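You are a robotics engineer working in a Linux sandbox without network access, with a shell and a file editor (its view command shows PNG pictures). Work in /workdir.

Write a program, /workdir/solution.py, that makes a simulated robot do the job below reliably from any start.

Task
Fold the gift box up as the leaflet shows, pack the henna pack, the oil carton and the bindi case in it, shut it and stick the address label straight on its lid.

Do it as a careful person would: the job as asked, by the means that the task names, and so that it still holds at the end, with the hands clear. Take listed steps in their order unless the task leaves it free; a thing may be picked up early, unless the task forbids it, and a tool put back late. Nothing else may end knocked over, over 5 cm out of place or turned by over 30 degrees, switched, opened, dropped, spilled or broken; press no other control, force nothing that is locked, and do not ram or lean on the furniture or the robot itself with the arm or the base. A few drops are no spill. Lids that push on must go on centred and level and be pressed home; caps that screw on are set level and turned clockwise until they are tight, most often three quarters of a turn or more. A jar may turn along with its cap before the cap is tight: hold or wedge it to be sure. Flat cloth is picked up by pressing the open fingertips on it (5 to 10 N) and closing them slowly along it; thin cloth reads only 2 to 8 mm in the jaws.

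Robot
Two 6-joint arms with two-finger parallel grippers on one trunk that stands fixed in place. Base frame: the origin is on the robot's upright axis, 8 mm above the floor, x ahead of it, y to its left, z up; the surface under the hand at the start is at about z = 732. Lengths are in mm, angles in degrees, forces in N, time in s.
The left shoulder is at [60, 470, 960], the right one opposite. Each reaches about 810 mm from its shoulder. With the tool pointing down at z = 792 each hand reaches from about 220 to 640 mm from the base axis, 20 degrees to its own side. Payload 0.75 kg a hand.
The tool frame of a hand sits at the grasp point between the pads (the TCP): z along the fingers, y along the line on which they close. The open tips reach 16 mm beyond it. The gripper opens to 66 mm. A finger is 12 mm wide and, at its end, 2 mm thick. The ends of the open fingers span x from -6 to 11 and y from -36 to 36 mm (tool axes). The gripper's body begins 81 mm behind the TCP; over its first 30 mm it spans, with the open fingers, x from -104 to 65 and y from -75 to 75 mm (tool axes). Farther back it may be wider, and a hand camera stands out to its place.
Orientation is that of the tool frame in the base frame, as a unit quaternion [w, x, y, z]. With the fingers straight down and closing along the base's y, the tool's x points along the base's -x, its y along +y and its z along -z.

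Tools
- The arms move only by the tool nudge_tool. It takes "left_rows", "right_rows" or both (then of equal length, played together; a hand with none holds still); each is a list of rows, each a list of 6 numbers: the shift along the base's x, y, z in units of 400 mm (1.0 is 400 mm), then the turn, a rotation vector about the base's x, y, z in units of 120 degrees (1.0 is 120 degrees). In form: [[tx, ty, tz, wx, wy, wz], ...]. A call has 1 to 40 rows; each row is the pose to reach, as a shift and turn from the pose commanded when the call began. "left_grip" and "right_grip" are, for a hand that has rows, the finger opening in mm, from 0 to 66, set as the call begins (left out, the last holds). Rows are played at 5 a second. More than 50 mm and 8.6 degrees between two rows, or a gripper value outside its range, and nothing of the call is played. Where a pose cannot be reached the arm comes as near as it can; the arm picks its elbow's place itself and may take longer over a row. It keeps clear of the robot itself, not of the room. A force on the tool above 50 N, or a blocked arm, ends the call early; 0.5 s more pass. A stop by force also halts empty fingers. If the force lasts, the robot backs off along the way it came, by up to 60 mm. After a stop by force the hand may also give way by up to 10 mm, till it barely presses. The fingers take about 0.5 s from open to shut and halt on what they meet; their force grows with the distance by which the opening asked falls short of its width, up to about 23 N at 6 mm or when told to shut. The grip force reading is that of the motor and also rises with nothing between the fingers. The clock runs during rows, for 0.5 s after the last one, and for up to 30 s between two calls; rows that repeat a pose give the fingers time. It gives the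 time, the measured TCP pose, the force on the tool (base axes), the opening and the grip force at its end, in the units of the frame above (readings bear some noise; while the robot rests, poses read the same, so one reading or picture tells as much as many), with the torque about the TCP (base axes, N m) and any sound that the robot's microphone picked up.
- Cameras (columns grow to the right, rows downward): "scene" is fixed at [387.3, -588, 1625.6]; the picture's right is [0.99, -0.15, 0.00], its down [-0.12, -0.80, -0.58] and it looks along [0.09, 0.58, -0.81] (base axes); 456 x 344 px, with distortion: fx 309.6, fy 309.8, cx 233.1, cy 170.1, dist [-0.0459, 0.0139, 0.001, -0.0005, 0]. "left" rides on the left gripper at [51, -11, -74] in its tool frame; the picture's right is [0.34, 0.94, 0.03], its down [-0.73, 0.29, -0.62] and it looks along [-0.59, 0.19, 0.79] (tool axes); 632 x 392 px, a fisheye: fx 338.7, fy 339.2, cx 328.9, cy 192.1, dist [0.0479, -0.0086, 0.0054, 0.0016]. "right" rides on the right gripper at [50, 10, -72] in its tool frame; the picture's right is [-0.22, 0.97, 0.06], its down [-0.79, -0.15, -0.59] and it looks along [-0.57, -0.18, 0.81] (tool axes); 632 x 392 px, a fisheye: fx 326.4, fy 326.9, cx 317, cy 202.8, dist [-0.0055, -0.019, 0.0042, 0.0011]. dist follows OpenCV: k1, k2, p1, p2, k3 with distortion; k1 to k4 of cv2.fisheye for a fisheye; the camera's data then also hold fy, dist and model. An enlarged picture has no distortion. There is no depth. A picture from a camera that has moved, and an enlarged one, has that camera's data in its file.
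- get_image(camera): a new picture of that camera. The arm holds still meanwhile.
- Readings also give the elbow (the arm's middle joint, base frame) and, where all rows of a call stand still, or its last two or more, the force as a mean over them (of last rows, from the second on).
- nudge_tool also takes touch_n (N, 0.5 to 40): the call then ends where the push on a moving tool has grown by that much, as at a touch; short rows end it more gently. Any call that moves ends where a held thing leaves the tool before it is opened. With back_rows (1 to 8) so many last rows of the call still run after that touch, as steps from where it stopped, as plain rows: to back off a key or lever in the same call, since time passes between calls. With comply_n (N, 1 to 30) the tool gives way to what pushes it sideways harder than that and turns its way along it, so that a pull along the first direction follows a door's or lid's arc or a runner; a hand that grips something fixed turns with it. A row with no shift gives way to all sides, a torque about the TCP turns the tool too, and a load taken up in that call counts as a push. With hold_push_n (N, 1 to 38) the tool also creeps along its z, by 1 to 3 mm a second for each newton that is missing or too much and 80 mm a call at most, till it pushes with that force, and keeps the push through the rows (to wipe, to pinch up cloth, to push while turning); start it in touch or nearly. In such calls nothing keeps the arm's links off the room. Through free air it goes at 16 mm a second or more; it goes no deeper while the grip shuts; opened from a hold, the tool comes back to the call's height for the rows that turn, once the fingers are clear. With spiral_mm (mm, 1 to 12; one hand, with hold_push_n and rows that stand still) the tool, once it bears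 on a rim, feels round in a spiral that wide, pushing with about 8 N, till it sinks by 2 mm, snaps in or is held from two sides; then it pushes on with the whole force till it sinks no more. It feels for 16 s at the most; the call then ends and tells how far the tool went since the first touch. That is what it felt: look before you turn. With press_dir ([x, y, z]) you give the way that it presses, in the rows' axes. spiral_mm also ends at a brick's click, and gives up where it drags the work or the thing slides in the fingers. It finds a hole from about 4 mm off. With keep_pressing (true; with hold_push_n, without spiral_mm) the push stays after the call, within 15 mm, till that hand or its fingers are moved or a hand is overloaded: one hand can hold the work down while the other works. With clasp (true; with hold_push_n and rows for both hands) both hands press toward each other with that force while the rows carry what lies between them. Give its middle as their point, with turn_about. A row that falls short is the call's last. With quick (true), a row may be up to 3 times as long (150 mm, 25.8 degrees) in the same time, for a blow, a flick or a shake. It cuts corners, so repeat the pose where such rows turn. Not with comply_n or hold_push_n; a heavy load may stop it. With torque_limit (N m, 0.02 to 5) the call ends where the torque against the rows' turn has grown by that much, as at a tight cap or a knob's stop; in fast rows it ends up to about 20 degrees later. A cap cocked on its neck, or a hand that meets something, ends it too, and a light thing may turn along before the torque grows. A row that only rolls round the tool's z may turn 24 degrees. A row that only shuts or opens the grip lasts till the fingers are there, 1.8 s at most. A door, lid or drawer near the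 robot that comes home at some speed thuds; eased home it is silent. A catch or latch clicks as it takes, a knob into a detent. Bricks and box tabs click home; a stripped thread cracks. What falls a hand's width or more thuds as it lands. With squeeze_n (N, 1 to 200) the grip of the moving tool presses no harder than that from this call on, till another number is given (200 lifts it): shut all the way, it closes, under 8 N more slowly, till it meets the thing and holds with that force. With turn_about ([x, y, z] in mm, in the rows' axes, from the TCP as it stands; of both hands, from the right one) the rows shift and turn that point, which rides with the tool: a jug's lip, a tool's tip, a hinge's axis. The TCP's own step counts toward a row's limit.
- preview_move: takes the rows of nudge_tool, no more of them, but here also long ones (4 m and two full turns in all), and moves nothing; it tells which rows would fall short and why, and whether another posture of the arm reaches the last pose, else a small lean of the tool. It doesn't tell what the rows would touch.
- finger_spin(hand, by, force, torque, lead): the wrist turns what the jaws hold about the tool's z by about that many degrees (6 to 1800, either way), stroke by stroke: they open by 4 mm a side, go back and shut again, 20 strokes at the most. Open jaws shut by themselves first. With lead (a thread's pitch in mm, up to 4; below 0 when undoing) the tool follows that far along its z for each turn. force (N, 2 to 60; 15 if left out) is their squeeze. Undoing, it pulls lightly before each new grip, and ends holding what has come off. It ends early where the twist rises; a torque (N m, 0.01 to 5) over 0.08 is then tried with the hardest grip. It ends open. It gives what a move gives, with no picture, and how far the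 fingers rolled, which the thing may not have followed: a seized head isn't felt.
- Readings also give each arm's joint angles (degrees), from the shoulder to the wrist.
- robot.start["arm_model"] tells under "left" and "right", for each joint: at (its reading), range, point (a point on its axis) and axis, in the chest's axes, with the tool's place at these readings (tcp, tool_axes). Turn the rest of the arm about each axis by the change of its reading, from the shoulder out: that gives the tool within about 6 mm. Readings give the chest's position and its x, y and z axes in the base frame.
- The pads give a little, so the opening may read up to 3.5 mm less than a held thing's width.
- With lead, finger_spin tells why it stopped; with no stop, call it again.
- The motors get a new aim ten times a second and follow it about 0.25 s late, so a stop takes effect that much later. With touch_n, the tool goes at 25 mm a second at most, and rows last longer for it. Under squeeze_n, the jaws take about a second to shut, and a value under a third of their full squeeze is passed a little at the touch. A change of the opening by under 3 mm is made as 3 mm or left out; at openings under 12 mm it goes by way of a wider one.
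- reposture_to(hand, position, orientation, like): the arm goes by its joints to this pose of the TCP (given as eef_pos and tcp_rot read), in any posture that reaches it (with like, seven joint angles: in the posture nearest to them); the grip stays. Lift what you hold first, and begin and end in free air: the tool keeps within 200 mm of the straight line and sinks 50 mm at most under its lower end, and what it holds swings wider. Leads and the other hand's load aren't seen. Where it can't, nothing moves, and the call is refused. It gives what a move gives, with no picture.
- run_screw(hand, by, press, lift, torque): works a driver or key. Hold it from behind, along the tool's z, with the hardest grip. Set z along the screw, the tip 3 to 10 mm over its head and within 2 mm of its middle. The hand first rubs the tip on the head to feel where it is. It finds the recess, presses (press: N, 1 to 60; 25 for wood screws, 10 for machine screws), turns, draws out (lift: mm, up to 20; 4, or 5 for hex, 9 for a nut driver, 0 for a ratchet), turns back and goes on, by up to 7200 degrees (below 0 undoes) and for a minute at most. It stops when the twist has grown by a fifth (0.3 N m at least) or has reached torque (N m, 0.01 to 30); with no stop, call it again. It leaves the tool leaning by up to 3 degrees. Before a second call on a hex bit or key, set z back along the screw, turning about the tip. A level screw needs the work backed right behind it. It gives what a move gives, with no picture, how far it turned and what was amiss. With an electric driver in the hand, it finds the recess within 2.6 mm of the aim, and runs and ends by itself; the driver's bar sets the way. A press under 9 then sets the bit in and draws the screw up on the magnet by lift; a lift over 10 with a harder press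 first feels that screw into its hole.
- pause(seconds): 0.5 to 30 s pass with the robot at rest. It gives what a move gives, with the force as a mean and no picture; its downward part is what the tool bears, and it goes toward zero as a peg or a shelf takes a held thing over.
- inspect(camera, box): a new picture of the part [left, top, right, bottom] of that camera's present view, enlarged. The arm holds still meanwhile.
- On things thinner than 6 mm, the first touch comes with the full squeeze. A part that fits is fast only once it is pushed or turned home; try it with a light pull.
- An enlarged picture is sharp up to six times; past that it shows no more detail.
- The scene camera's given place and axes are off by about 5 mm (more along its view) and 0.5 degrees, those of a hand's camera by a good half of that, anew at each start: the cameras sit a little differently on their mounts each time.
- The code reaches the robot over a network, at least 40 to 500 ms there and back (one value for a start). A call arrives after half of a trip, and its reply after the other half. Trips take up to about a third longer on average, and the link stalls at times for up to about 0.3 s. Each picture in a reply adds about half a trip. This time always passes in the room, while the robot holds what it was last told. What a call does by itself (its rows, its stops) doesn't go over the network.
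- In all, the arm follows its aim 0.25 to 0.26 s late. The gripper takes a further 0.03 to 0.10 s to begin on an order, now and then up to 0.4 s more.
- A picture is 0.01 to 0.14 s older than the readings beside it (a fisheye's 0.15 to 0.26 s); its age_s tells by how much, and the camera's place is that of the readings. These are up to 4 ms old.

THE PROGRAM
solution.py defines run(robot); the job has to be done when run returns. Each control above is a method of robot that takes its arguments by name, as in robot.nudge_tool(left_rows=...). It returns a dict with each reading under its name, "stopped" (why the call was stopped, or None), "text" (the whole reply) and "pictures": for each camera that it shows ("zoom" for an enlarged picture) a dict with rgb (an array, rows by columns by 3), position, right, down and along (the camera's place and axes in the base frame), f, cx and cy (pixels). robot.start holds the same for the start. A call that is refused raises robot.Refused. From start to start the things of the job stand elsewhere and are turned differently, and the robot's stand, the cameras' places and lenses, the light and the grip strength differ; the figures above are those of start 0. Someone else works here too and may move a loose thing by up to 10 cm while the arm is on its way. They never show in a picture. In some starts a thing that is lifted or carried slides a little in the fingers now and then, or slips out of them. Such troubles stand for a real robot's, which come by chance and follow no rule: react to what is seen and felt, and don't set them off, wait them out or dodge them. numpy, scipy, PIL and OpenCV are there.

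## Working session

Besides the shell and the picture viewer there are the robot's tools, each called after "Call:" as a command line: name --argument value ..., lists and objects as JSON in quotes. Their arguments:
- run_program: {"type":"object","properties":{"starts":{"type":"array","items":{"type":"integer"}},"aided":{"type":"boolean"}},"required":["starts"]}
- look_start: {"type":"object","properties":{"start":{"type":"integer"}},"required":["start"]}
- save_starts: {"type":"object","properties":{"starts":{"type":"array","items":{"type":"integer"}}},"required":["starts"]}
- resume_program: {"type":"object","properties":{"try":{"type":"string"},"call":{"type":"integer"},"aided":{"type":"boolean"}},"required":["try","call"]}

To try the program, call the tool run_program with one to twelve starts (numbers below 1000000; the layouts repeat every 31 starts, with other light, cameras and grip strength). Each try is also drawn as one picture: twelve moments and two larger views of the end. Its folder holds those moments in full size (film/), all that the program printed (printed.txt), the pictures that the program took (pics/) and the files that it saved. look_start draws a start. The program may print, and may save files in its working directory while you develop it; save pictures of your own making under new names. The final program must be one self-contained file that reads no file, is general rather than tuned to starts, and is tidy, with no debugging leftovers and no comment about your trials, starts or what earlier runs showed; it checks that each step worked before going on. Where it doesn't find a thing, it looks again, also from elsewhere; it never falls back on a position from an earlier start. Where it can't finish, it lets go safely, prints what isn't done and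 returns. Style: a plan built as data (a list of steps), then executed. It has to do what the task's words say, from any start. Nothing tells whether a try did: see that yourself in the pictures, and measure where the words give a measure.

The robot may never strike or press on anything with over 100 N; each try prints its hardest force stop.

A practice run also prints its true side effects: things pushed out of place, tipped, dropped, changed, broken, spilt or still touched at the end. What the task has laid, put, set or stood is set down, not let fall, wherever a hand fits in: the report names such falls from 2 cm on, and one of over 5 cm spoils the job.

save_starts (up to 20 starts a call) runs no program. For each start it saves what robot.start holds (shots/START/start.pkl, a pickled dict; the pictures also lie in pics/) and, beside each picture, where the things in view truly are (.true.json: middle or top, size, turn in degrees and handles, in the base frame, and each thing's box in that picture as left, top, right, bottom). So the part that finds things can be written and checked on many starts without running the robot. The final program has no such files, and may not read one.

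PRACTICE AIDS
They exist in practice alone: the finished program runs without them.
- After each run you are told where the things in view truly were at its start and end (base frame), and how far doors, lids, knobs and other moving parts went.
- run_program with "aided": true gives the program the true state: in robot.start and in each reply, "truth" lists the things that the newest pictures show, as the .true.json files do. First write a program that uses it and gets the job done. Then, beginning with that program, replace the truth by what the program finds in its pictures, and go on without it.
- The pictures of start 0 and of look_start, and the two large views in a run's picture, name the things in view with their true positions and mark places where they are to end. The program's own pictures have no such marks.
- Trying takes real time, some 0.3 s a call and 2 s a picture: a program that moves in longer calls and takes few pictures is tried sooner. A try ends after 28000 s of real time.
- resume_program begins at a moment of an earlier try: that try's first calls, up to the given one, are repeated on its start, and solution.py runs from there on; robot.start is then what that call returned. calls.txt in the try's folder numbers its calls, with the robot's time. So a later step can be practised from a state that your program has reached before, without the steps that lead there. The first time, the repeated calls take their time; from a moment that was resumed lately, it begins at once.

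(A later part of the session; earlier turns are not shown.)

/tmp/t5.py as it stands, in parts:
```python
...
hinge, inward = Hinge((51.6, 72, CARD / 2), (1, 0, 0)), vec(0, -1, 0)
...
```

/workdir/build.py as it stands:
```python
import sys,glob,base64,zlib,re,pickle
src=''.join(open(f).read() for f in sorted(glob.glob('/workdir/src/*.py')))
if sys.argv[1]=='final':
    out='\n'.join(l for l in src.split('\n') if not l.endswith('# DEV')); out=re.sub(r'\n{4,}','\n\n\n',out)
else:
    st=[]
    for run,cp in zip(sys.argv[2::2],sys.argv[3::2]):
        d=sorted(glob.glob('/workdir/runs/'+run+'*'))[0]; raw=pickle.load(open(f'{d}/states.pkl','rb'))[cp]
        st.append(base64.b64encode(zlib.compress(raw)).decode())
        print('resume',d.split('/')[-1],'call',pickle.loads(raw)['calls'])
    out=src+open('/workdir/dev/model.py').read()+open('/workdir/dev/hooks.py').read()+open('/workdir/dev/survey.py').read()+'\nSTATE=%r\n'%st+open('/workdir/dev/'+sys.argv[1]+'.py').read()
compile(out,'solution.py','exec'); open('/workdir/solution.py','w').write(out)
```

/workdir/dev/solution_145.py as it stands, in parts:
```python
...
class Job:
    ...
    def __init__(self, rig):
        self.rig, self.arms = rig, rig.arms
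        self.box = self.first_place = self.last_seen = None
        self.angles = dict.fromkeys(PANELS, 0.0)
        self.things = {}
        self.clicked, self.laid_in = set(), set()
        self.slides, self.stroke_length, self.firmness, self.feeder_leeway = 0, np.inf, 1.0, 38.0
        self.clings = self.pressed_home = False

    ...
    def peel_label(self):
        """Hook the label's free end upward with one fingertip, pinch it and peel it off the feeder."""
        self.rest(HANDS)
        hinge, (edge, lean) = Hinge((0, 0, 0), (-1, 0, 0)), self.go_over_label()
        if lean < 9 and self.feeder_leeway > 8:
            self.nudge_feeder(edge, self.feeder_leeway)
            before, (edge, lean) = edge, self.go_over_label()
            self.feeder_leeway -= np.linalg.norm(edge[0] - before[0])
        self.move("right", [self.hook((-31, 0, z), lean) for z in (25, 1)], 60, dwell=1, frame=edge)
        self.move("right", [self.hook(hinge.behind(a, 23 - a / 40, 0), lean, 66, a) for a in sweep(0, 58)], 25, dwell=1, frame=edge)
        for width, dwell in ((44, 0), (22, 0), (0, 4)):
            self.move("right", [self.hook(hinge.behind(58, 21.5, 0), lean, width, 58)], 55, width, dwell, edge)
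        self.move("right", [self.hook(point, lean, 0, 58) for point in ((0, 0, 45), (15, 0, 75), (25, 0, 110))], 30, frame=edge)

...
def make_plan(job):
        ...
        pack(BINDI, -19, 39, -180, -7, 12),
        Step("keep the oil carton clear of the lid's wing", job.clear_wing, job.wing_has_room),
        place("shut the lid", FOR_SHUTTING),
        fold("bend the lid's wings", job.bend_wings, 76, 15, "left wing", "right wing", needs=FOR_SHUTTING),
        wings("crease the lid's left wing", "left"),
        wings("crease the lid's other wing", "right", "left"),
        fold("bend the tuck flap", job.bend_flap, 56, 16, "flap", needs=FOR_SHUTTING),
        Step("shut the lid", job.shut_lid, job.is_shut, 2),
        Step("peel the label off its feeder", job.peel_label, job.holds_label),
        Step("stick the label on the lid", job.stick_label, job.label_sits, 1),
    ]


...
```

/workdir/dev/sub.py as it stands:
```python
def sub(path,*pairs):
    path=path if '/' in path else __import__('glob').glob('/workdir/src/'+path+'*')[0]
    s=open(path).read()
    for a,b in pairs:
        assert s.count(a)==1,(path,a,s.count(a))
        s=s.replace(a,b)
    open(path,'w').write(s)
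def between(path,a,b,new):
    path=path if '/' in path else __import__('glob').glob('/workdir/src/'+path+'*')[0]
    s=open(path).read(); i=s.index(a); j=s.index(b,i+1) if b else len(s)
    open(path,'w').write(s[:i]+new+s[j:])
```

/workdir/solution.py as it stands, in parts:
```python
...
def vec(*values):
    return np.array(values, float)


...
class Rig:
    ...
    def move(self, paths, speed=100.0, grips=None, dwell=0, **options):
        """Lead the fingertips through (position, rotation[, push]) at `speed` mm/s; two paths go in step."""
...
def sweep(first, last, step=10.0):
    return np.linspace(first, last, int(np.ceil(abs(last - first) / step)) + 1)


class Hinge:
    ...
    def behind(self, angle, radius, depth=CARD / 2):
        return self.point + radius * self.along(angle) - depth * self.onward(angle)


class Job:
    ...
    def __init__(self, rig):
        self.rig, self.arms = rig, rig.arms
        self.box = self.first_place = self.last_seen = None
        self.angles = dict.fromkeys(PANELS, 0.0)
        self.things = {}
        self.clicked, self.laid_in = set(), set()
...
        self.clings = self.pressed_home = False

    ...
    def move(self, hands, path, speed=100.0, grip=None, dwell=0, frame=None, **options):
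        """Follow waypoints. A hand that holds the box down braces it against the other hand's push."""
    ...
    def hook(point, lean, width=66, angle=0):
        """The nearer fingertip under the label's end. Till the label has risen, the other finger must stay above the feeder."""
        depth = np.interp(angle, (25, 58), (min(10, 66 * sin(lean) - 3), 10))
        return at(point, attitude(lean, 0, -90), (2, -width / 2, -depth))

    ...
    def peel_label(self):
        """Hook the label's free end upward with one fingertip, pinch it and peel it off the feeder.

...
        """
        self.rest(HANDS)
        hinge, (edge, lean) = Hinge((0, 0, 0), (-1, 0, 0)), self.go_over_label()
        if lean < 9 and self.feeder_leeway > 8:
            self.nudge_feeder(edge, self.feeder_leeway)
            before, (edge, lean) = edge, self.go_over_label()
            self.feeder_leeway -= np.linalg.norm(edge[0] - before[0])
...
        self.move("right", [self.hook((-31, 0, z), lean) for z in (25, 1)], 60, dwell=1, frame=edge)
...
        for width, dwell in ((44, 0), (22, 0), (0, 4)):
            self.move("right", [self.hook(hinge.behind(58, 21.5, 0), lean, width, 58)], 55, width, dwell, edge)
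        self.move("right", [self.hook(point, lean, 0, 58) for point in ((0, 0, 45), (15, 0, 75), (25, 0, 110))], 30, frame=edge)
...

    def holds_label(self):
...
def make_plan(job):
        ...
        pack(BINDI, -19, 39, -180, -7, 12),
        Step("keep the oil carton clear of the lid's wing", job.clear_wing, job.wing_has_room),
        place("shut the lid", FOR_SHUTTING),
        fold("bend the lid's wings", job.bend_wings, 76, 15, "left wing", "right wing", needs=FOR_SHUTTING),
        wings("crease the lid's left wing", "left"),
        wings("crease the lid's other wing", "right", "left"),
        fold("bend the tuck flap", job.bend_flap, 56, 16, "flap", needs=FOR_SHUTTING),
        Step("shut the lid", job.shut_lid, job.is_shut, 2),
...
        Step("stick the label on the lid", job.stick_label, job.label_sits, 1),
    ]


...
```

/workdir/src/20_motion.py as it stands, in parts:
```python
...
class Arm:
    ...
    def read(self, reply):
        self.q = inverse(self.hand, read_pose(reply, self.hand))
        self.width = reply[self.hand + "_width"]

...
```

Call:
run_program --starts '[194,188,190,191,196,197,179,182]' --aided true

```text
start 194: the program ran to its end; ended at 191 s after 103 calls; force stops 0; side effects: bk label is still touched; picture: runs/153_start194/film.png
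truly, at the start (base frame, mm): gift box middle [335.0, 2.0, 751.0], turned -88.0 degrees; henna pack middle [397.0, 277.0, 766.0], turned -52.0 degrees; gift box inside top [339.0, 2.0, 752.0], turned -88.0 degrees; oil carton middle [489.0, 335.0, 768.0], turned 27.0 degrees; bindi case middle [554.0, 380.0, 765.0], turned 37.0 degrees; address label middle [341.0, -351.0, 825.0], turned -93.0 degrees; gift box back wall middle [413.0, 4.0, 751.0], turned to -0.0 degrees (shut 90.0, open 0.0); gift box right outer wall middle [339.0, -113.0, 751.0], turned to -0.0 degrees (shut 90.0, open 0.0); gift box front wall middle [257.0, -1.0, 751.0], turned to 0.0 degrees (shut 90.0, open 0.0); gift box right back ear middle [415.0, -103.0, 751.0], turned to 0.0 degrees (shut 90.0, open 0.0); gift box right wall top middle [340.0, -143.0, 751.0], turned to -0.0 degrees (shut 90.0, open 0.0); gift box right front ear middle [262.0, -108.0, 751.0], turned to -0.0 degrees (shut 90.0, open 0.0); gift box right inner wall middle [341.0, -172.0, 751.0], turned to -0.0 degrees (shut 90.0, open 0.0); gift box lid middle [489.0, 7.0, 751.0], turned to -0.0 degrees (shut 90.0, open 0.0); gift box left outer wall middle [331.0, 117.0, 751.0], turned to -0.0 degrees (shut 90.0, open 0.0); gift box left back ear middle [408.0, 111.0, 751.0], turned to 0.0 degrees (shut 90.0, open 0.0)
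truly, at the end (base frame, mm): gift box middle [335.0, 2.0, 751.0], turned -88.0 degrees; henna pack middle [397.0, 277.0, 766.0], turned -52.0 degrees; gift box inside top [339.0, 2.0, 752.0], turned -88.0 degrees; oil carton middle [489.0, 335.0, 768.0], turned 27.0 degrees; bindi case middle [554.0, 380.0, 765.0], turned 37.0 degrees; address label middle [343.0, -350.0, 874.0], turned -93.0 degrees; label feeder middle [385.0, -353.0, 787.0], turned -93.0 degrees; gift box right inner wall middle [341.0, -172.0, 751.0], turned to -0.0 degrees (shut 90.0, open 0.0); gift box right wall top middle [340.0, -143.0, 751.0], turned to -0.0 degrees (shut 90.0, open 0.0); gift box right outer wall middle [339.0, -113.0, 751.0], turned to -0.0 degrees (shut 90.0, open 0.0); gift box right front ear middle [262.0, -108.0, 751.0], turned to -0.0 degrees (shut 90.0, open 0.0); gift box right back ear middle [415.0, -103.0, 751.0], turned to 0.0 degrees (shut 90.0, open 0.0); gift board middle [484.0, 343.0, 753.0], turned 132.0 degrees; gift box right lid wing middle [493.0, -90.0, 751.0], turned to 0.0 degrees (shut 90.0, open 0.0); gift box left inner wall middle [330.0, 175.0, 751.0], turned to -0.0 degrees (shut 90.0, open 0.0); gift box left wall top middle [331.0, 146.0, 751.0], turned to -0.0 degrees (shut 90.0, open 0.0)
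truly, parts that move: gift box back wall turns from 90 (shut) to 0 (open) degrees: -0 at the start, -0 to -0 on the way, -0 at the end; gift box right outer wall turns from 90 (shut) to 0 (open) degrees: -0 at the start, -0 to -0 on the way, -0 at the end; gift box front wall turns from 90 (shut) to 0 (open) degrees: 0 at the start, 0 to 0 on the way, 0 at the end; gift box right back ear turns from 90 (shut) to 0 (open) degrees: 0 at the start, 0 to 0 on the way, 0 at the end; gift box right wall top turns from 90 (shut) to 0 (open) degrees: -0 at the start, -0 to -0 on the way, -0 at the end; gift box right front ear turns from 90 (shut) to 0 (open) degrees: -0 at the start, -0 to -0 on the way, -0 at the end; gift box right inner wall turns from 90 (shut) to 0 (open) degrees: -0 at the start, -0 to -0 on the way, -0 at the end; gift box lid turns from 90 (shut) to 0 (open) degrees: -0 at the start, -0 to -0 on the way, -0 at the end

start 188: the program ran to its end; ended at 186 s after 103 calls; force stops 0; side effects: none; picture: runs/153_start188/film.png
truly, at the start (base frame, mm): gift box middle [312.0, -44.0, 734.0], turned -92.0 degrees; henna pack middle [542.0, 218.0, 749.0], turned 53.0 degrees; gift box inside top [316.0, -44.0, 736.0], turned -92.0 degrees; oil carton middle [458.0, 249.0, 752.0], turned 137.0 degrees; bindi case middle [383.0, 272.0, 748.0], turned -21.0 degrees; address label middle [319.0, -390.0, 808.0], turned -98.0 degrees; gift box left inner wall middle [319.0, 129.0, 734.0], turned to -0.0 degrees (shut 90.0, open 0.0); gift box left wall top middle [318.0, 100.0, 734.0], turned to -0.0 degrees (shut 90.0, open 0.0); gift box back wall middle [391.0, -47.0, 734.0], turned to -0.0 degrees (shut 90.0, open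 0.0); gift box left outer wall middle [317.0, 71.0, 734.0], turned to -0.0 degrees (shut 90.0, open 0.0); gift box right back ear middle [385.0, -154.0, 734.0], turned to 0.0 degrees (shut 90.0, open 0.0); gift box right outer wall middle [308.0, -159.0, 734.0], turned to -0.0 degrees (shut 90.0, open 0.0); gift box right wall top middle [307.0, -189.0, 734.0], turned to -0.0 degrees (shut 90.0, open 0.0); gift box left back ear middle [393.0, 60.0, 734.0], turned to 0.0 degrees (shut 90.0, open 0.0); gift box left front ear middle [240.0, 66.0, 734.0], turned to -0.0 degrees (shut 90.0, open 0.0); gift box front wall middle [235.0, -42.0, 734.0], turned to 0.0 degrees (shut 90.0, open 0.0)
truly, at the end (base frame, mm): gift box middle [312.0, -44.0, 734.0], turned -92.0 degrees; henna pack middle [542.0, 218.0, 749.0], turned 53.0 degrees; gift box inside top [316.0, -44.0, 736.0], turned -92.0 degrees; oil carton middle [458.0, 249.0, 752.0], turned 137.0 degrees; bindi case middle [383.0, 272.0, 748.0], turned -21.0 degrees; address label middle [333.0, -394.0, 808.0], turned -101.0 degrees; label feeder middle [363.0, -396.0, 770.0], turned -98.0 degrees; gift box right inner wall middle [306.0, -218.0, 734.0], turned to -0.0 degrees (shut 90.0, open 0.0); gift box right wall top middle [307.0, -189.0, 734.0], turned to -0.0 degrees (shut 90.0, open 0.0); gift box right outer wall middle [308.0, -159.0, 734.0], turned to -0.0 degrees (shut 90.0, open 0.0); gift box right back ear middle [385.0, -154.0, 734.0], turned to 0.0 degrees (shut 90.0, open 0.0); gift box right front ear middle [232.0, -149.0, 734.0], turned to -0.0 degrees (shut 90.0, open 0.0); gift box right lid wing middle [464.0, -146.0, 734.0], turned to 0.0 degrees (shut 90.0, open 0.0); gift board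 middle [457.0, 234.0, 737.0], turned -110.0 degrees; gift box back wall middle [391.0, -47.0, 734.0], turned to -0.0 degrees (shut 90.0, open 0.0); gift box front wall middle [235.0, -42.0, 734.0], turned to 0.0 degrees (shut 90.0, open 0.0)
truly, parts that move: gift box left inner wall turns from 90 (shut) to 0 (open) degrees: -0 at the start, -0 to -0 on the way, -0 at the end; gift box left wall top turns from 90 (shut) to 0 (open) degrees: -0 at the start, -0 to -0 on the way, -0 at the end; gift box back wall turns from 90 (shut) to 0 (open) degrees: -0 at the start, -0 to -0 on the way, -0 at the end; gift box left outer wall turns from 90 (shut) to 0 (open) degrees: -0 at the start, -0 to -0 on the way, -0 at the end; gift box right back ear turns from 90 (shut) to 0 (open) degrees: 0 at the start, 0 to 0 on the way, 0 at the end; gift box right outer wall turns from 90 (shut) to 0 (open) degrees: -0 at the start, -0 to -0 on the way, -0 at the end; gift box right wall top turns from 90 (shut) to 0 (open) degrees: -0 at the start, -0 to -0 on the way, -0 at the end; gift box left back ear turns from 90 (shut) to 0 (open) degrees: 0 at the start, 0 to 0 on the way, 0 at the end

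start 190: the program ran to its end; ended at 191 s after 103 calls; force stops 0; side effects: none; picture: runs/153_start190/film.png
truly, at the start (base frame, mm): gift box middle [319.0, -152.0, 733.0], turned -83.0 degrees; henna pack middle [439.0, 193.0, 747.0], turned -153.0 degrees; gift box inside top [323.0, -152.0, 734.0], turned -83.0 degrees; oil carton middle [421.0, 252.0, 751.0], turned 56.0 degrees; bindi case middle [354.0, 344.0, 746.0], turned -85.0 degrees; address label middle [396.0, -400.0, 806.0], turned -120.0 degrees; gift box back wall middle [396.0, -143.0, 733.0], turned to -0.0 degrees (shut 90.0, open 0.0); gift box right back ear middle [407.0, -250.0, 733.0], turned to 0.0 degrees (shut 90.0, open 0.0); gift box right outer wall middle [332.0, -267.0, 733.0], turned to -0.0 degrees (shut 90.0, open 0.0); gift box right wall top middle [335.0, -296.0, 733.0], turned to -0.0 degrees (shut 90.0, open 0.0); gift box lid middle [472.0, -134.0, 733.0], turned to -0.0 degrees (shut 90.0, open 0.0); gift box right lid wing middle [484.0, -230.0, 733.0], turned to 0.0 degrees (shut 90.0, open 0.0); gift box front wall middle [241.0, -161.0, 733.0], turned to 0.0 degrees (shut 90.0, open 0.0); gift box right inner wall middle [339.0, -325.0, 733.0], turned to -0.0 degrees (shut 90.0, open 0.0); gift box right front ear middle [255.0, -268.0, 733.0], turned to -0.0 degrees (shut 90.0, open 0.0); gift box left back ear middle [382.0, -37.0, 733.0], turned to 0.0 degrees (shut 90.0, open 0.0)
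truly, at the end (base frame, mm): gift box middle [319.0, -152.0, 733.0], turned -83.0 degrees; henna pack middle [439.0, 193.0, 747.0], turned -153.0 degrees; gift box inside top [323.0, -152.0, 734.0], turned -83.0 degrees; oil carton middle [421.0, 252.0, 751.0], turned 56.0 degrees; bindi case middle [354.0, 344.0, 746.0], turned -85.0 degrees; address label middle [396.0, -400.0, 806.0], turned -120.0 degrees; label feeder middle [434.0, -422.0, 769.0], turned -120.0 degrees; gift box right inner wall middle [339.0, -325.0, 733.0], turned to -0.0 degrees (shut 90.0, open 0.0); gift box right wall top middle [335.0, -296.0, 733.0], turned to -0.0 degrees (shut 90.0, open 0.0); gift box right outer wall middle [332.0, -267.0, 733.0], turned to -0.0 degrees (shut 90.0, open 0.0); gift box right back ear middle [407.0, -250.0, 733.0], turned to 0.0 degrees (shut 90.0, open 0.0); gift box right lid wing middle [484.0, -230.0, 733.0], turned to 0.0 degrees (shut 90.0, open 0.0); gift box right front ear middle [255.0, -268.0, 733.0], turned to -0.0 degrees (shut 90.0, open 0.0); gift box back wall middle [396.0, -143.0, 733.0], turned to -0.0 degrees (shut 90.0, open 0.0); gift box lid middle [472.0, -134.0, 733.0], turned to -0.0 degrees (shut 90.0, open 0.0); gift box front wall middle [241.0, -161.0, 733.0], turned to 0.0 degrees (shut 90.0, open 0.0)
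truly, parts that move: gift box back wall turns from 90 (shut) to 0 (open) degrees: -0 at the start, -0 to -0 on the way, -0 at the end; gift box right back ear turns from 90 (shut) to 0 (open) degrees: 0 at the start, 0 to 0 on the way, 0 at the end; gift box right outer wall turns from 90 (shut) to 0 (open) degrees: -0 at the start, -0 to -0 on the way, -0 at the end; gift box right wall top turns from 90 (shut) to 0 (open) degrees: -0 at the start, -0 to -0 on the way, -0 at the end; gift box lid turns from 90 (shut) to 0 (open) degrees: -0 at the start, -0 to -0 on the way, -0 at the end; gift box right lid wing turns from 90 (shut) to 0 (open) degrees: 0 at the start, 0 to 0 on the way, 0 at the end; gift box front wall turns from 90 (shut) to 0 (open) degrees: 0 at the start, 0 to 0 on the way, 0 at the end; gift box right inner wall turns from 90 (shut) to 0 (open) degrees: -0 at the start, -0 to -0 on the way, -0 at the end

start 191: the program ran to its end; ended at 177 s after 103 calls; force stops 0; side effects: none; picture: runs/153_start191/film.png
truly, at the start (base frame, mm): gift box middle [305.0, -57.0, 740.0], turned -98.0 degrees; henna pack middle [422.0, 180.0, 755.0], turned -22.0 degrees; gift box inside top [309.0, -58.0, 741.0], turned -98.0 degrees; oil carton middle [404.0, 274.0, 757.0], turned 109.0 degrees; bindi case middle [434.0, 352.0, 754.0], turned 36.0 degrees; address label middle [322.0, -452.0, 813.0], turned -86.0 degrees; gift board middle [418.0, 267.0, 742.0], turned 170.0 degrees; gift box left inner wall middle [330.0, 115.0, 740.0], turned to -0.0 degrees (shut 90.0, open 0.0); gift box left wall top middle [326.0, 86.0, 740.0], turned to -0.0 degrees (shut 90.0, open 0.0); gift box left outer wall middle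 [322.0, 57.0, 740.0], turned to -0.0 degrees (shut 90.0, open 0.0); gift box left back ear middle [396.0, 38.0, 740.0], turned to 0.0 degrees (shut 90.0, open 0.0); gift box front wall middle [228.0, -46.0, 740.0], turned to 0.0 degrees (shut 90.0, open 0.0); gift box right outer wall middle [289.0, -171.0, 740.0], turned to -0.0 degrees (shut 90.0, open 0.0); gift box right front ear middle [214.0, -152.0, 740.0], turned to -0.0 degrees (shut 90.0, open 0.0); gift box left front ear middle [245.0, 60.0, 740.0], turned to -0.0 degrees (shut 90.0, open 0.0); gift box back wall middle [383.0, -68.0, 740.0], turned to -0.0 degrees (shut 90.0, open 0.0)
truly, at the end (base frame, mm): gift box middle [305.0, -57.0, 740.0], turned -98.0 degrees; henna pack middle [422.0, 180.0, 755.0], turned -22.0 degrees; gift box inside top [309.0, -58.0, 741.0], turned -98.0 degrees; oil carton middle [404.0, 274.0, 757.0], turned 109.0 degrees; bindi case middle [434.0, 352.0, 754.0], turned 36.0 degrees; address label middle [322.0, -452.0, 813.0], turned -86.0 degrees; label feeder middle [366.0, -449.0, 776.0], turned -86.0 degrees; gift box right inner wall middle [280.0, -229.0, 740.0], turned to -0.0 degrees (shut 90.0, open 0.0); gift box right wall top middle [285.0, -200.0, 740.0], turned to -0.0 degrees (shut 90.0, open 0.0); gift board middle [418.0, 267.0, 742.0], turned 170.0 degrees; gift box right back ear middle [366.0, -174.0, 740.0], turned to 0.0 degrees (shut 90.0, open 0.0); gift box right outer wall middle [289.0, -171.0, 740.0], turned to -0.0 degrees (shut 90.0, open 0.0); gift box right lid wing middle [445.0, -174.0, 740.0], turned to 0.0 degrees (shut 90.0, open 0.0); gift box right front ear middle [214.0, -152.0, 740.0], turned to -0.0 degrees (shut 90.0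, open 0.0); gift box left inner wall middle [330.0, 115.0, 740.0], turned to -0.0 degrees (shut 90.0, open 0.0); gift box left wall top middle [326.0, 86.0, 740.0], turned to -0.0 degrees (shut 90.0, open 0.0)
truly, parts that move: gift box left inner wall turns from 90 (shut) to 0 (open) degrees: -0 at the start, -0 to -0 on the way, -0 at the end; gift box left wall top turns from 90 (shut) to 0 (open) degrees: -0 at the start, -0 to -0 on the way, -0 at the end; gift box left outer wall turns from 90 (shut) to 0 (open) degrees: -0 at the start, -0 to -0 on the way, -0 at the end; gift box left back ear turns from 90 (shut) to 0 (open) degrees: 0 at the start, 0 to 0 on the way, 0 at the end; gift box front wall turns from 90 (shut) to 0 (open) degrees: 0 at the start, 0 to 0 on the way, 0 at the end; gift box right outer wall turns from 90 (shut) to 0 (open) degrees: -0 at the start, -0 to -0 on the way, -0 at the end; gift box right front ear turns from 90 (shut) to 0 (open) degrees: -0 at the start, -0 to -0 on the way, -0 at the end; gift box left front ear turns from 90 (shut) to 0 (open) degrees: -0 at the start, -0 to -0 on the way, -0 at the end

start 196: the program ran to its end; ended at 187 s after 102 calls; force stops 0; side effects: none; picture: runs/153_start196/film.png
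truly, at the start (base frame, mm): gift box middle [300.0, -40.0, 746.0], turned -97.0 degrees; henna pack middle [500.0, 186.0, 762.0], turned -12.0 degrees; gift box inside top [304.0, -41.0, 748.0], turned -97.0 degrees; oil carton middle [502.0, 261.0, 764.0], turned -129.0 degrees; bindi case middle [542.0, 363.0, 761.0], turned 74.0 degrees; address label middle [340.0, -368.0, 820.0], turned -106.0 degrees; gift box right back ear middle [364.0, -156.0, 746.0], turned to 0.0 degrees (shut 90.0, open 0.0); gift box back wall middle [378.0, -49.0, 746.0], turned to -0.0 degrees (shut 90.0, open 0.0); gift box right outer wall middle [287.0, -154.0, 746.0], turned to -0.0 degrees (shut 90.0, open 0.0); gift box right wall top middle [284.0, -184.0, 746.0], turned to -0.0 degrees (shut 90.0, open 0.0); gift box right lid wing middle [443.0, -154.0, 746.0], turned to 0.0 degrees (shut 90.0, open 0.0); gift box lid middle [454.0, -58.0, 746.0], turned to -0.0 degrees (shut 90.0, open 0.0); gift box right inner wall middle [280.0, -213.0, 746.0], turned to -0.0 degrees (shut 90.0, open 0.0); gift box right front ear middle [212.0, -138.0, 746.0], turned to -0.0 degrees (shut 90.0, open 0.0); gift box front wall middle [223.0, -31.0, 746.0], turned to 0.0 degrees (shut 90.0, open 0.0); gift box left back ear middle [389.0, 57.0, 746.0], turned to 0.0 degrees (shut 90.0, open 0.0)
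truly, at the end (base frame, mm): gift box middle [300.0, -40.0, 746.0], turned -97.0 degrees; henna pack middle [500.0, 186.0, 762.0], turned -12.0 degrees; gift box inside top [304.0, -41.0, 748.0], turned -97.0 degrees; oil carton middle [502.0, 261.0, 764.0], turned -129.0 degrees; bindi case middle [542.0, 363.0, 761.0], turned 74.0 degrees; address label middle [340.0, -368.0, 820.0], turned -106.0 degrees; label feeder middle [382.0, -380.0, 782.0], turned -106.0 degrees; gift box right inner wall middle [280.0, -213.0, 746.0], turned to -0.0 degrees (shut 90.0, open 0.0); gift box right wall top middle [284.0, -184.0, 746.0], turned to -0.0 degrees (shut 90.0, open 0.0); gift box right back ear middle [364.0, -156.0, 746.0], turned to 0.0 degrees (shut 90.0, open 0.0); gift box right outer wall middle [287.0, -154.0, 746.0], turned to -0.0 degrees (shut 90.0, open 0.0); gift box right lid wing middle [443.0, -154.0, 746.0], turned to 0.0 degrees (shut 90.0, open 0.0); gift box right front ear middle [212.0, -138.0, 746.0], turned to -0.0 degrees (shut 90.0, open 0.0); gift box back wall middle [378.0, -49.0, 746.0], turned to -0.0 degrees (shut 90.0, open 0.0); gift board middle [522.0, 283.0, 749.0], turned 163.0 degrees; gift box lid middle [454.0, -58.0, 746.0], turned to -0.0 degrees (shut 90.0, open 0.0)
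truly, parts that move: gift box right back ear turns from 90 (shut) to 0 (open) degrees: 0 at the start, 0 to 0 on the way, 0 at the end; gift box back wall turns from 90 (shut) to 0 (open) degrees: -0 at the start, -0 to -0 on the way, -0 at the end; gift box right outer wall turns from 90 (shut) to 0 (open) degrees: -0 at the start, -0 to -0 on the way, -0 at the end; gift box right wall top turns from 90 (shut) to 0 (open) degrees: -0 at the start, -0 to -0 on the way, -0 at the end; gift box right lid wing turns from 90 (shut) to 0 (open) degrees: 0 at the start, 0 to 0 on the way, 0 at the end; gift box lid turns from 90 (shut) to 0 (open) degrees: -0 at the start, -0 to -0 on the way, -0 at the end; gift box right inner wall turns from 90 (shut) to 0 (open) degrees: -0 at the start, -0 to -0 on the way, -0 at the end; gift box right front ear turns from 90 (shut) to 0 (open) degrees: -0 at the start, -0 to -0 on the way, -0 at the end

start 197: the program ran to its end; ended at 166 s after 102 calls; force stops 0; side effects: none; picture: runs/153_start197/film.png
truly, at the start (base frame, mm): gift box middle [373.0, 26.0, 741.0], turned -101.0 degrees; henna pack middle [505.0, 242.0, 756.0], turned -20.0 degrees; gift box inside top [377.0, 25.0, 743.0], turned -101.0 degrees; oil carton middle [501.0, 334.0, 759.0], turned 65.0 degrees; bindi case middle [537.0, 418.0, 755.0], turned -166.0 degrees; address label middle [471.0, -363.0, 815.0], turned -122.0 degrees; gift box left inner wall middle [406.0, 196.0, 741.0], turned to -0.0 degrees (shut 90.0, open 0.0); gift board middle [514.0, 336.0, 744.0], turned 170.0 degrees; gift box left wall top middle [401.0, 168.0, 741.0], turned to -0.0 degrees (shut 90.0, open 0.0); gift box left outer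 wall middle [395.0, 139.0, 741.0], turned to -0.0 degrees (shut 90.0, open 0.0); gift box left front ear middle [318.0, 146.0, 741.0], turned to -0.0 degrees (shut 90.0, open 0.0); gift box left back ear middle [469.0, 116.0, 741.0], turned to 0.0 degrees (shut 90.0, open 0.0); gift box right outer wall middle [351.0, -87.0, 741.0], turned to -0.0 degrees (shut 90.0, open 0.0); gift box right wall top middle [345.0, -116.0, 741.0], turned to -0.0 degrees (shut 90.0, open 0.0); gift box right inner wall middle [339.0, -145.0, 741.0], turned to 0.0 degrees (shut 90.0, open 0.0); gift box right front ear middle [277.0, -65.0, 741.0], turned to -0.0 degrees (shut 90.0, open 0.0)
truly, at the end (base frame, mm): gift box middle [373.0, 26.0, 741.0], turned -101.0 degrees; henna pack middle [505.0, 242.0, 756.0], turned -20.0 degrees; gift box inside top [377.0, 25.0, 743.0], turned -101.0 degrees; oil carton middle [501.0, 334.0, 759.0], turned 65.0 degrees; bindi case middle [537.0, 418.0, 755.0], turned -166.0 degrees; address label middle [473.0, -364.0, 815.0], turned -121.0 degrees; label feeder middle [509.0, -387.0, 777.0], turned -122.0 degrees; gift box right inner wall middle [339.0, -145.0, 741.0], turned to 0.0 degrees (shut 90.0, open 0.0); gift box right lid wing middle [507.0, -98.0, 741.0], turned to 0.0 degrees (shut 90.0, open 0.0); gift box right back ear middle [427.0, -94.0, 741.0], turned to 0.0 degrees (shut 90.0, open 0.0); gift box right wall top middle [345.0, -116.0, 741.0], turned to -0.0 degrees (shut 90.0, open 0.0); gift box right outer wall middle [351.0, -87.0, 741.0], turned to -0.0 degrees (shut 90.0, open 0.0); gift board middle [514.0, 336.0, 744.0], turned 170.0 degrees; gift box left inner wall middle [406.0, 196.0, 741.0], turned to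 -0.0 degrees (shut 90.0, open 0.0); gift box left wall top middle [401.0, 168.0, 741.0], turned to -0.0 degrees (shut 90.0, open 0.0); gift box left front ear middle [318.0, 146.0, 741.0], turned to -0.0 degrees (shut 90.0, open 0.0)
truly, parts that move: gift box left inner wall turns from 90 (shut) to 0 (open) degrees: -0 at the start, -0 to -0 on the way, -0 at the end; gift box left wall top turns from 90 (shut) to 0 (open) degrees: -0 at the start, -0 to -0 on the way, -0 at the end; gift box left outer wall turns from 90 (shut) to 0 (open) degrees: -0 at the start, -0 to -0 on the way, -0 at the end; gift box left front ear turns from 90 (shut) to 0 (open) degrees: -0 at the start, -0 to -0 on the way, -0 at the end; gift box left back ear turns from 90 (shut) to 0 (open) degrees: 0 at the start, 0 to 0 on the way, 0 at the end; gift box right outer wall turns from 90 (shut) to 0 (open) degrees: -0 at the start, -0 to -0 on the way, -0 at the end; gift box right wall top turns from 90 (shut) to 0 (open) degrees: -0 at the start, -0 to -0 on the way, -0 at the end; gift box right inner wall turns from 90 (shut) to 0 (open) degrees: 0 at the start, 0 to 0 on the way, 0 at the end

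start 179: the program ran to its end; ended at 204 s after 125 calls; force stops 0; side effects: none; picture: runs/153_start179/film.png
truly, at the start (base frame, mm): gift box middle [281.0, 26.0, 737.0], turned -84.0 degrees; henna pack middle [400.0, 220.0, 753.0], turned -1.0 degrees; gift box inside top [285.0, 26.0, 739.0], turned -84.0 degrees; oil carton middle [406.0, 306.0, 755.0], turned -24.0 degrees; bindi case middle [411.0, 381.0, 752.0], turned -44.0 degrees; address label middle [242.0, -374.0, 811.0], turned -79.0 degrees; gift board middle [404.0, 321.0, 740.0], turned -175.0 degrees; gift box right outer wall middle [292.0, -88.0, 737.0], turned to -0.0 degrees (shut 90.0, open 0.0); gift box right wall top middle [295.0, -118.0, 737.0], turned to -0.0 degrees (shut 90.0, open 0.0); gift box right front ear middle [215.0, -88.0, 737.0], turned to -0.0 degrees (shut 90.0, open 0.0); gift box right inner wall middle [298.0, -147.0, 737.0], turned to -0.0 degrees (shut 90.0, open 0.0); gift box right back ear middle [367.0, -73.0, 737.0], turned to 0.0 degrees (shut 90.0, open 0.0); gift box left lid wing middle [426.0, 137.0, 737.0], turned to 0.0 degrees (shut 90.0, open 0.0); gift box left back ear middle [347.0, 140.0, 737.0], turned to 0.0 degrees (shut 90.0, open 0.0); gift box front wall middle [203.0, 19.0, 737.0], turned to 0.0 degrees (shut 90.0, open 0.0); gift box back wall middle [359.0, 34.0, 737.0], turned to -0.0 degrees (shut 90.0, open 0.0)
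truly, at the end (base frame, mm): gift box middle [281.0, 26.0, 737.0], turned -84.0 degrees; henna pack middle [400.0, 220.0, 753.0], turned -1.0 degrees; gift box inside top [285.0, 26.0, 739.0], turned -84.0 degrees; oil carton middle [406.0, 306.0, 755.0], turned -24.0 degrees; bindi case middle [411.0, 381.0, 752.0], turned -44.0 degrees; address label middle [269.0, -381.0, 811.0], turned -68.0 degrees; label feeder middle [309.0, -364.0, 773.0], turned -68.0 degrees; gift box right inner wall middle [298.0, -147.0, 737.0], turned to -0.0 degrees (shut 90.0, open 0.0); gift box right wall top middle [295.0, -118.0, 737.0], turned to -0.0 degrees (shut 90.0, open 0.0); gift board middle [404.0, 321.0, 740.0], turned -175.0 degrees; gift box right outer wall middle [292.0, -88.0, 737.0], turned to -0.0 degrees (shut 90.0, open 0.0); gift box right front ear middle [215.0, -88.0, 737.0], turned to -0.0 degrees (shut 90.0, open 0.0); gift box left inner wall middle [264.0, 199.0, 737.0], turned to -0.0 degrees (shut 90.0, open 0.0); gift box right back ear middle [367.0, -73.0, 737.0], turned to 0.0 degrees (shut 90.0, open 0.0); gift box left wall top middle [267.0, 170.0, 737.0], turned to -0.0 degrees (shut 90.0, open 0.0); gift box left back ear middle [347.0, 140.0, 737.0], turned to 0.0 degrees (shut 90.0, open 0.0)
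truly, parts that move: gift box right outer wall turns from 90 (shut) to 0 (open) degrees: -0 at the start, -0 to -0 on the way, -0 at the end; gift box right wall top turns from 90 (shut) to 0 (open) degrees: -0 at the start, -0 to -0 on the way, -0 at the end; gift box right front ear turns from 90 (shut) to 0 (open) degrees: -0 at the start, -0 to -0 on the way, -0 at the end; gift box right inner wall turns from 90 (shut) to 0 (open) degrees: -0 at the start, -0 to -0 on the way, -0 at the end; gift box right back ear turns from 90 (shut) to 0 (open) degrees: 0 at the start, 0 to 0 on the way, 0 at the end; gift box left lid wing turns from 90 (shut) to 0 (open) degrees: 0 at the start, 0 to 0 on the way, 0 at the end; gift box left back ear turns from 90 (shut) to 0 (open) degrees: 0 at the start, 0 to 0 on the way, 0 at the end; gift box front wall turns from 90 (shut) to 0 (open) degrees: 0 at the start, 0 to 0 on the way, 0 at the end

start 182: the program ran to its end; ended at 207 s after 120 calls; force stops 0; side effects: none; picture: runs/153_start182/film.png
truly, at the start (base frame, mm): gift box middle [228.0, -45.0, 740.0], turned -94.0 degrees; henna pack middle [382.0, 217.0, 755.0], turned 88.0 degrees; gift box inside top [232.0, -46.0, 741.0], turned -94.0 degrees; oil carton middle [445.0, 244.0, 757.0], turned 173.0 degrees; bindi case middle [539.0, 259.0, 754.0], turned 95.0 degrees; address label middle [234.0, -447.0, 814.0], turned -121.0 degrees; gift box right lid wing middle [377.0, -151.0, 740.0], turned to 0.0 degrees (shut 90.0, open 0.0); gift box lid middle [382.0, -55.0, 740.0], turned to -0.0 degrees (shut 90.0, open 0.0); gift box tuck flap middle [455.0, -60.0, 740.0], turned to -0.0 degrees (shut 90.0, open 0.0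); gift board middle [460.0, 229.0, 742.0], turned 105.0 degrees; gift box right back ear middle [298.0, -157.0, 740.0], turned to 0.0 degrees (shut 90.0, open 0.0); gift box back wall middle [306.0, -50.0, 740.0], turned to -0.0 degrees (shut 90.0, open 0.0); gift box left lid wing middle [389.0, 41.0, 740.0], turned to 0.0 degrees (shut 90.0, open 0.0); gift box left back ear middle [311.0, 57.0, 740.0], turned to 0.0 degrees (shut 90.0, open 0.0); gift box left inner wall middle [239.0, 128.0, 740.0], turned to -0.0 degrees (shut 90.0, open 0.0); gift box left wall top middle [237.0, 99.0, 740.0], turned to -0.0 degrees (shut 90.0, open 0.0)
truly, at the end (base frame, mm): gift box middle [228.0, -45.0, 740.0], turned -94.0 degrees; henna pack middle [382.0, 217.0, 755.0], turned 88.0 degrees; gift box inside top [232.0, -46.0, 741.0], turned -94.0 degrees; oil carton middle [445.0, 244.0, 757.0], turned 173.0 degrees; bindi case middle [539.0, 259.0, 754.0], turned 95.0 degrees; address label middle [261.0, -457.0, 813.0], turned -131.0 degrees; label feeder middle [294.0, -486.0, 776.0], turned -131.0 degrees; gift box right inner wall middle [217.0, -219.0, 740.0], turned to -0.0 degrees (shut 90.0, open 0.0); gift box right wall top middle [219.0, -190.0, 740.0], turned to -0.0 degrees (shut 90.0, open 0.0); gift box right outer wall middle [221.0, -160.0, 740.0], turned to -0.0 degrees (shut 90.0, open 0.0); gift box right back ear middle [298.0, -157.0, 740.0], turned to 0.0 degrees (shut 90.0, open 0.0); gift board middle [460.0, 229.0, 742.0], turned 105.0 degrees; gift box right lid wing middle [377.0, -151.0, 740.0], turned to 0.0 degrees (shut 90.0, open 0.0); gift box right front ear middle [145.0, -147.0, 740.0], turned to -0.0 degrees (shut 90.0, open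 0.0); gift box left inner wall middle [239.0, 128.0, 740.0], turned to -0.0 degrees (shut 90.0, open 0.0); gift box left wall top middle [237.0, 99.0, 740.0], turned to -0.0 degrees (shut 90.0, open 0.0)
truly, parts that move: gift box right lid wing turns from 90 (shut) to 0 (open) degrees: 0 at the start, 0 to 0 on the way, 0 at the end; gift box lid turns from 90 (shut) to 0 (open) degrees: -0 at the start, -0 to -0 on the way, -0 at the end; gift box tuck flap turns from 90 (shut) to 0 (open) degrees: -0 at the start, -0 to -0 on the way, -0 at the end; gift box right back ear turns from 90 (shut) to 0 (open) degrees: 0 at the start, 0 to 0 on the way, 0 at the end; gift box back wall turns from 90 (shut) to 0 (open) degrees: -0 at the start, -0 to -0 on the way, -0 at the end; gift box left lid wing turns from 90 (shut) to 0 (open) degrees: 0 at the start, 0 to 0 on the way, 0 at the end; gift box left back ear turns from 90 (shut) to 0 (open) degrees: 0 at the start, 0 to 0 on the way, 0 at the end; gift box left inner wall turns from 90 (shut) to 0 (open) degrees: -0 at the start, -0 to -0 on the way, -0 at the end
```

```bash
cd /workdir && python3 - <<'E'
import glob,re
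for d in sorted(glob.glob('runs/153_*')):
    L=open(d+'/log.txt').read().split('\n')
    print(d[-3:],[l for l in L if l.startswith('lean')],[l for l in L if 'found address' in l][-1][22:45],end=' | ')
    for l in L:
        m=re.search(r'(-?\d+)_1_0 .*label@edge \[(.*?)\].*tilt (\d+)',l)
        if m: x,y,z=map(float,m[2].split()); print('%s:%.0f%s'%(m[1],z,'' if m[3]=='0' else '/t'+m[3]),end='  ')
    print('TB' if any('Traceback' in l for l in L) else '')
E
```

```text
179 ['lean 9'] err [0.3 0.4 0.9] 0.4 [ | -10:-1  -8:-1  -6:-1  -4:-1  -2:10  0:10  2:10  4:10  6:11/t60  
182 ['lean 15'] err [-1.3  0.1  0.4] -0 | -10:-0  -8:11  -6:11  -4:11  -2:11  0:11  2:11  4:14/t25  6:14/t26  
188 ['lean 15'] err [-0.3  1.1  1.2] -0 | -10:-1  -8:10  -6:10  -4:10  -2:10  0:11  2:11  4:11  6:14/t39  
190 ['lean 15'] err [-0.7  0.6 -0.7] -0 | -10:12  -8:12  -6:12  -4:12  -2:12  0:12  2:12  4:12  6:13  
191 ['lean 15'] err [-2.8 -2.9 -3.2] -0 | -10:14  -8:14  -6:14  -4:14  -2:14  0:12  2:14  4:14  6:14  
194 ['lean 15'] err [1.4 1.8 1.1] -0.4  | -10:-1  -8:-1  -6:10  -4:10  -2:10  0:10  2:10  4:12/t50  6:24/t3  
196 ['lean 15'] err [-1.   0.1 -0.3] -0 | -10:11  -8:11  -6:11  -4:12  -2:12  0:12  2:12  4:12  6:14/t22  
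197 ['lean 15'] err [ 0.   1.1 -0.4] -0 | -10:11  -8:11  -6:11  -4:11  -2:11  0:11  2:11  4:14/t28  6:12/t12  
```

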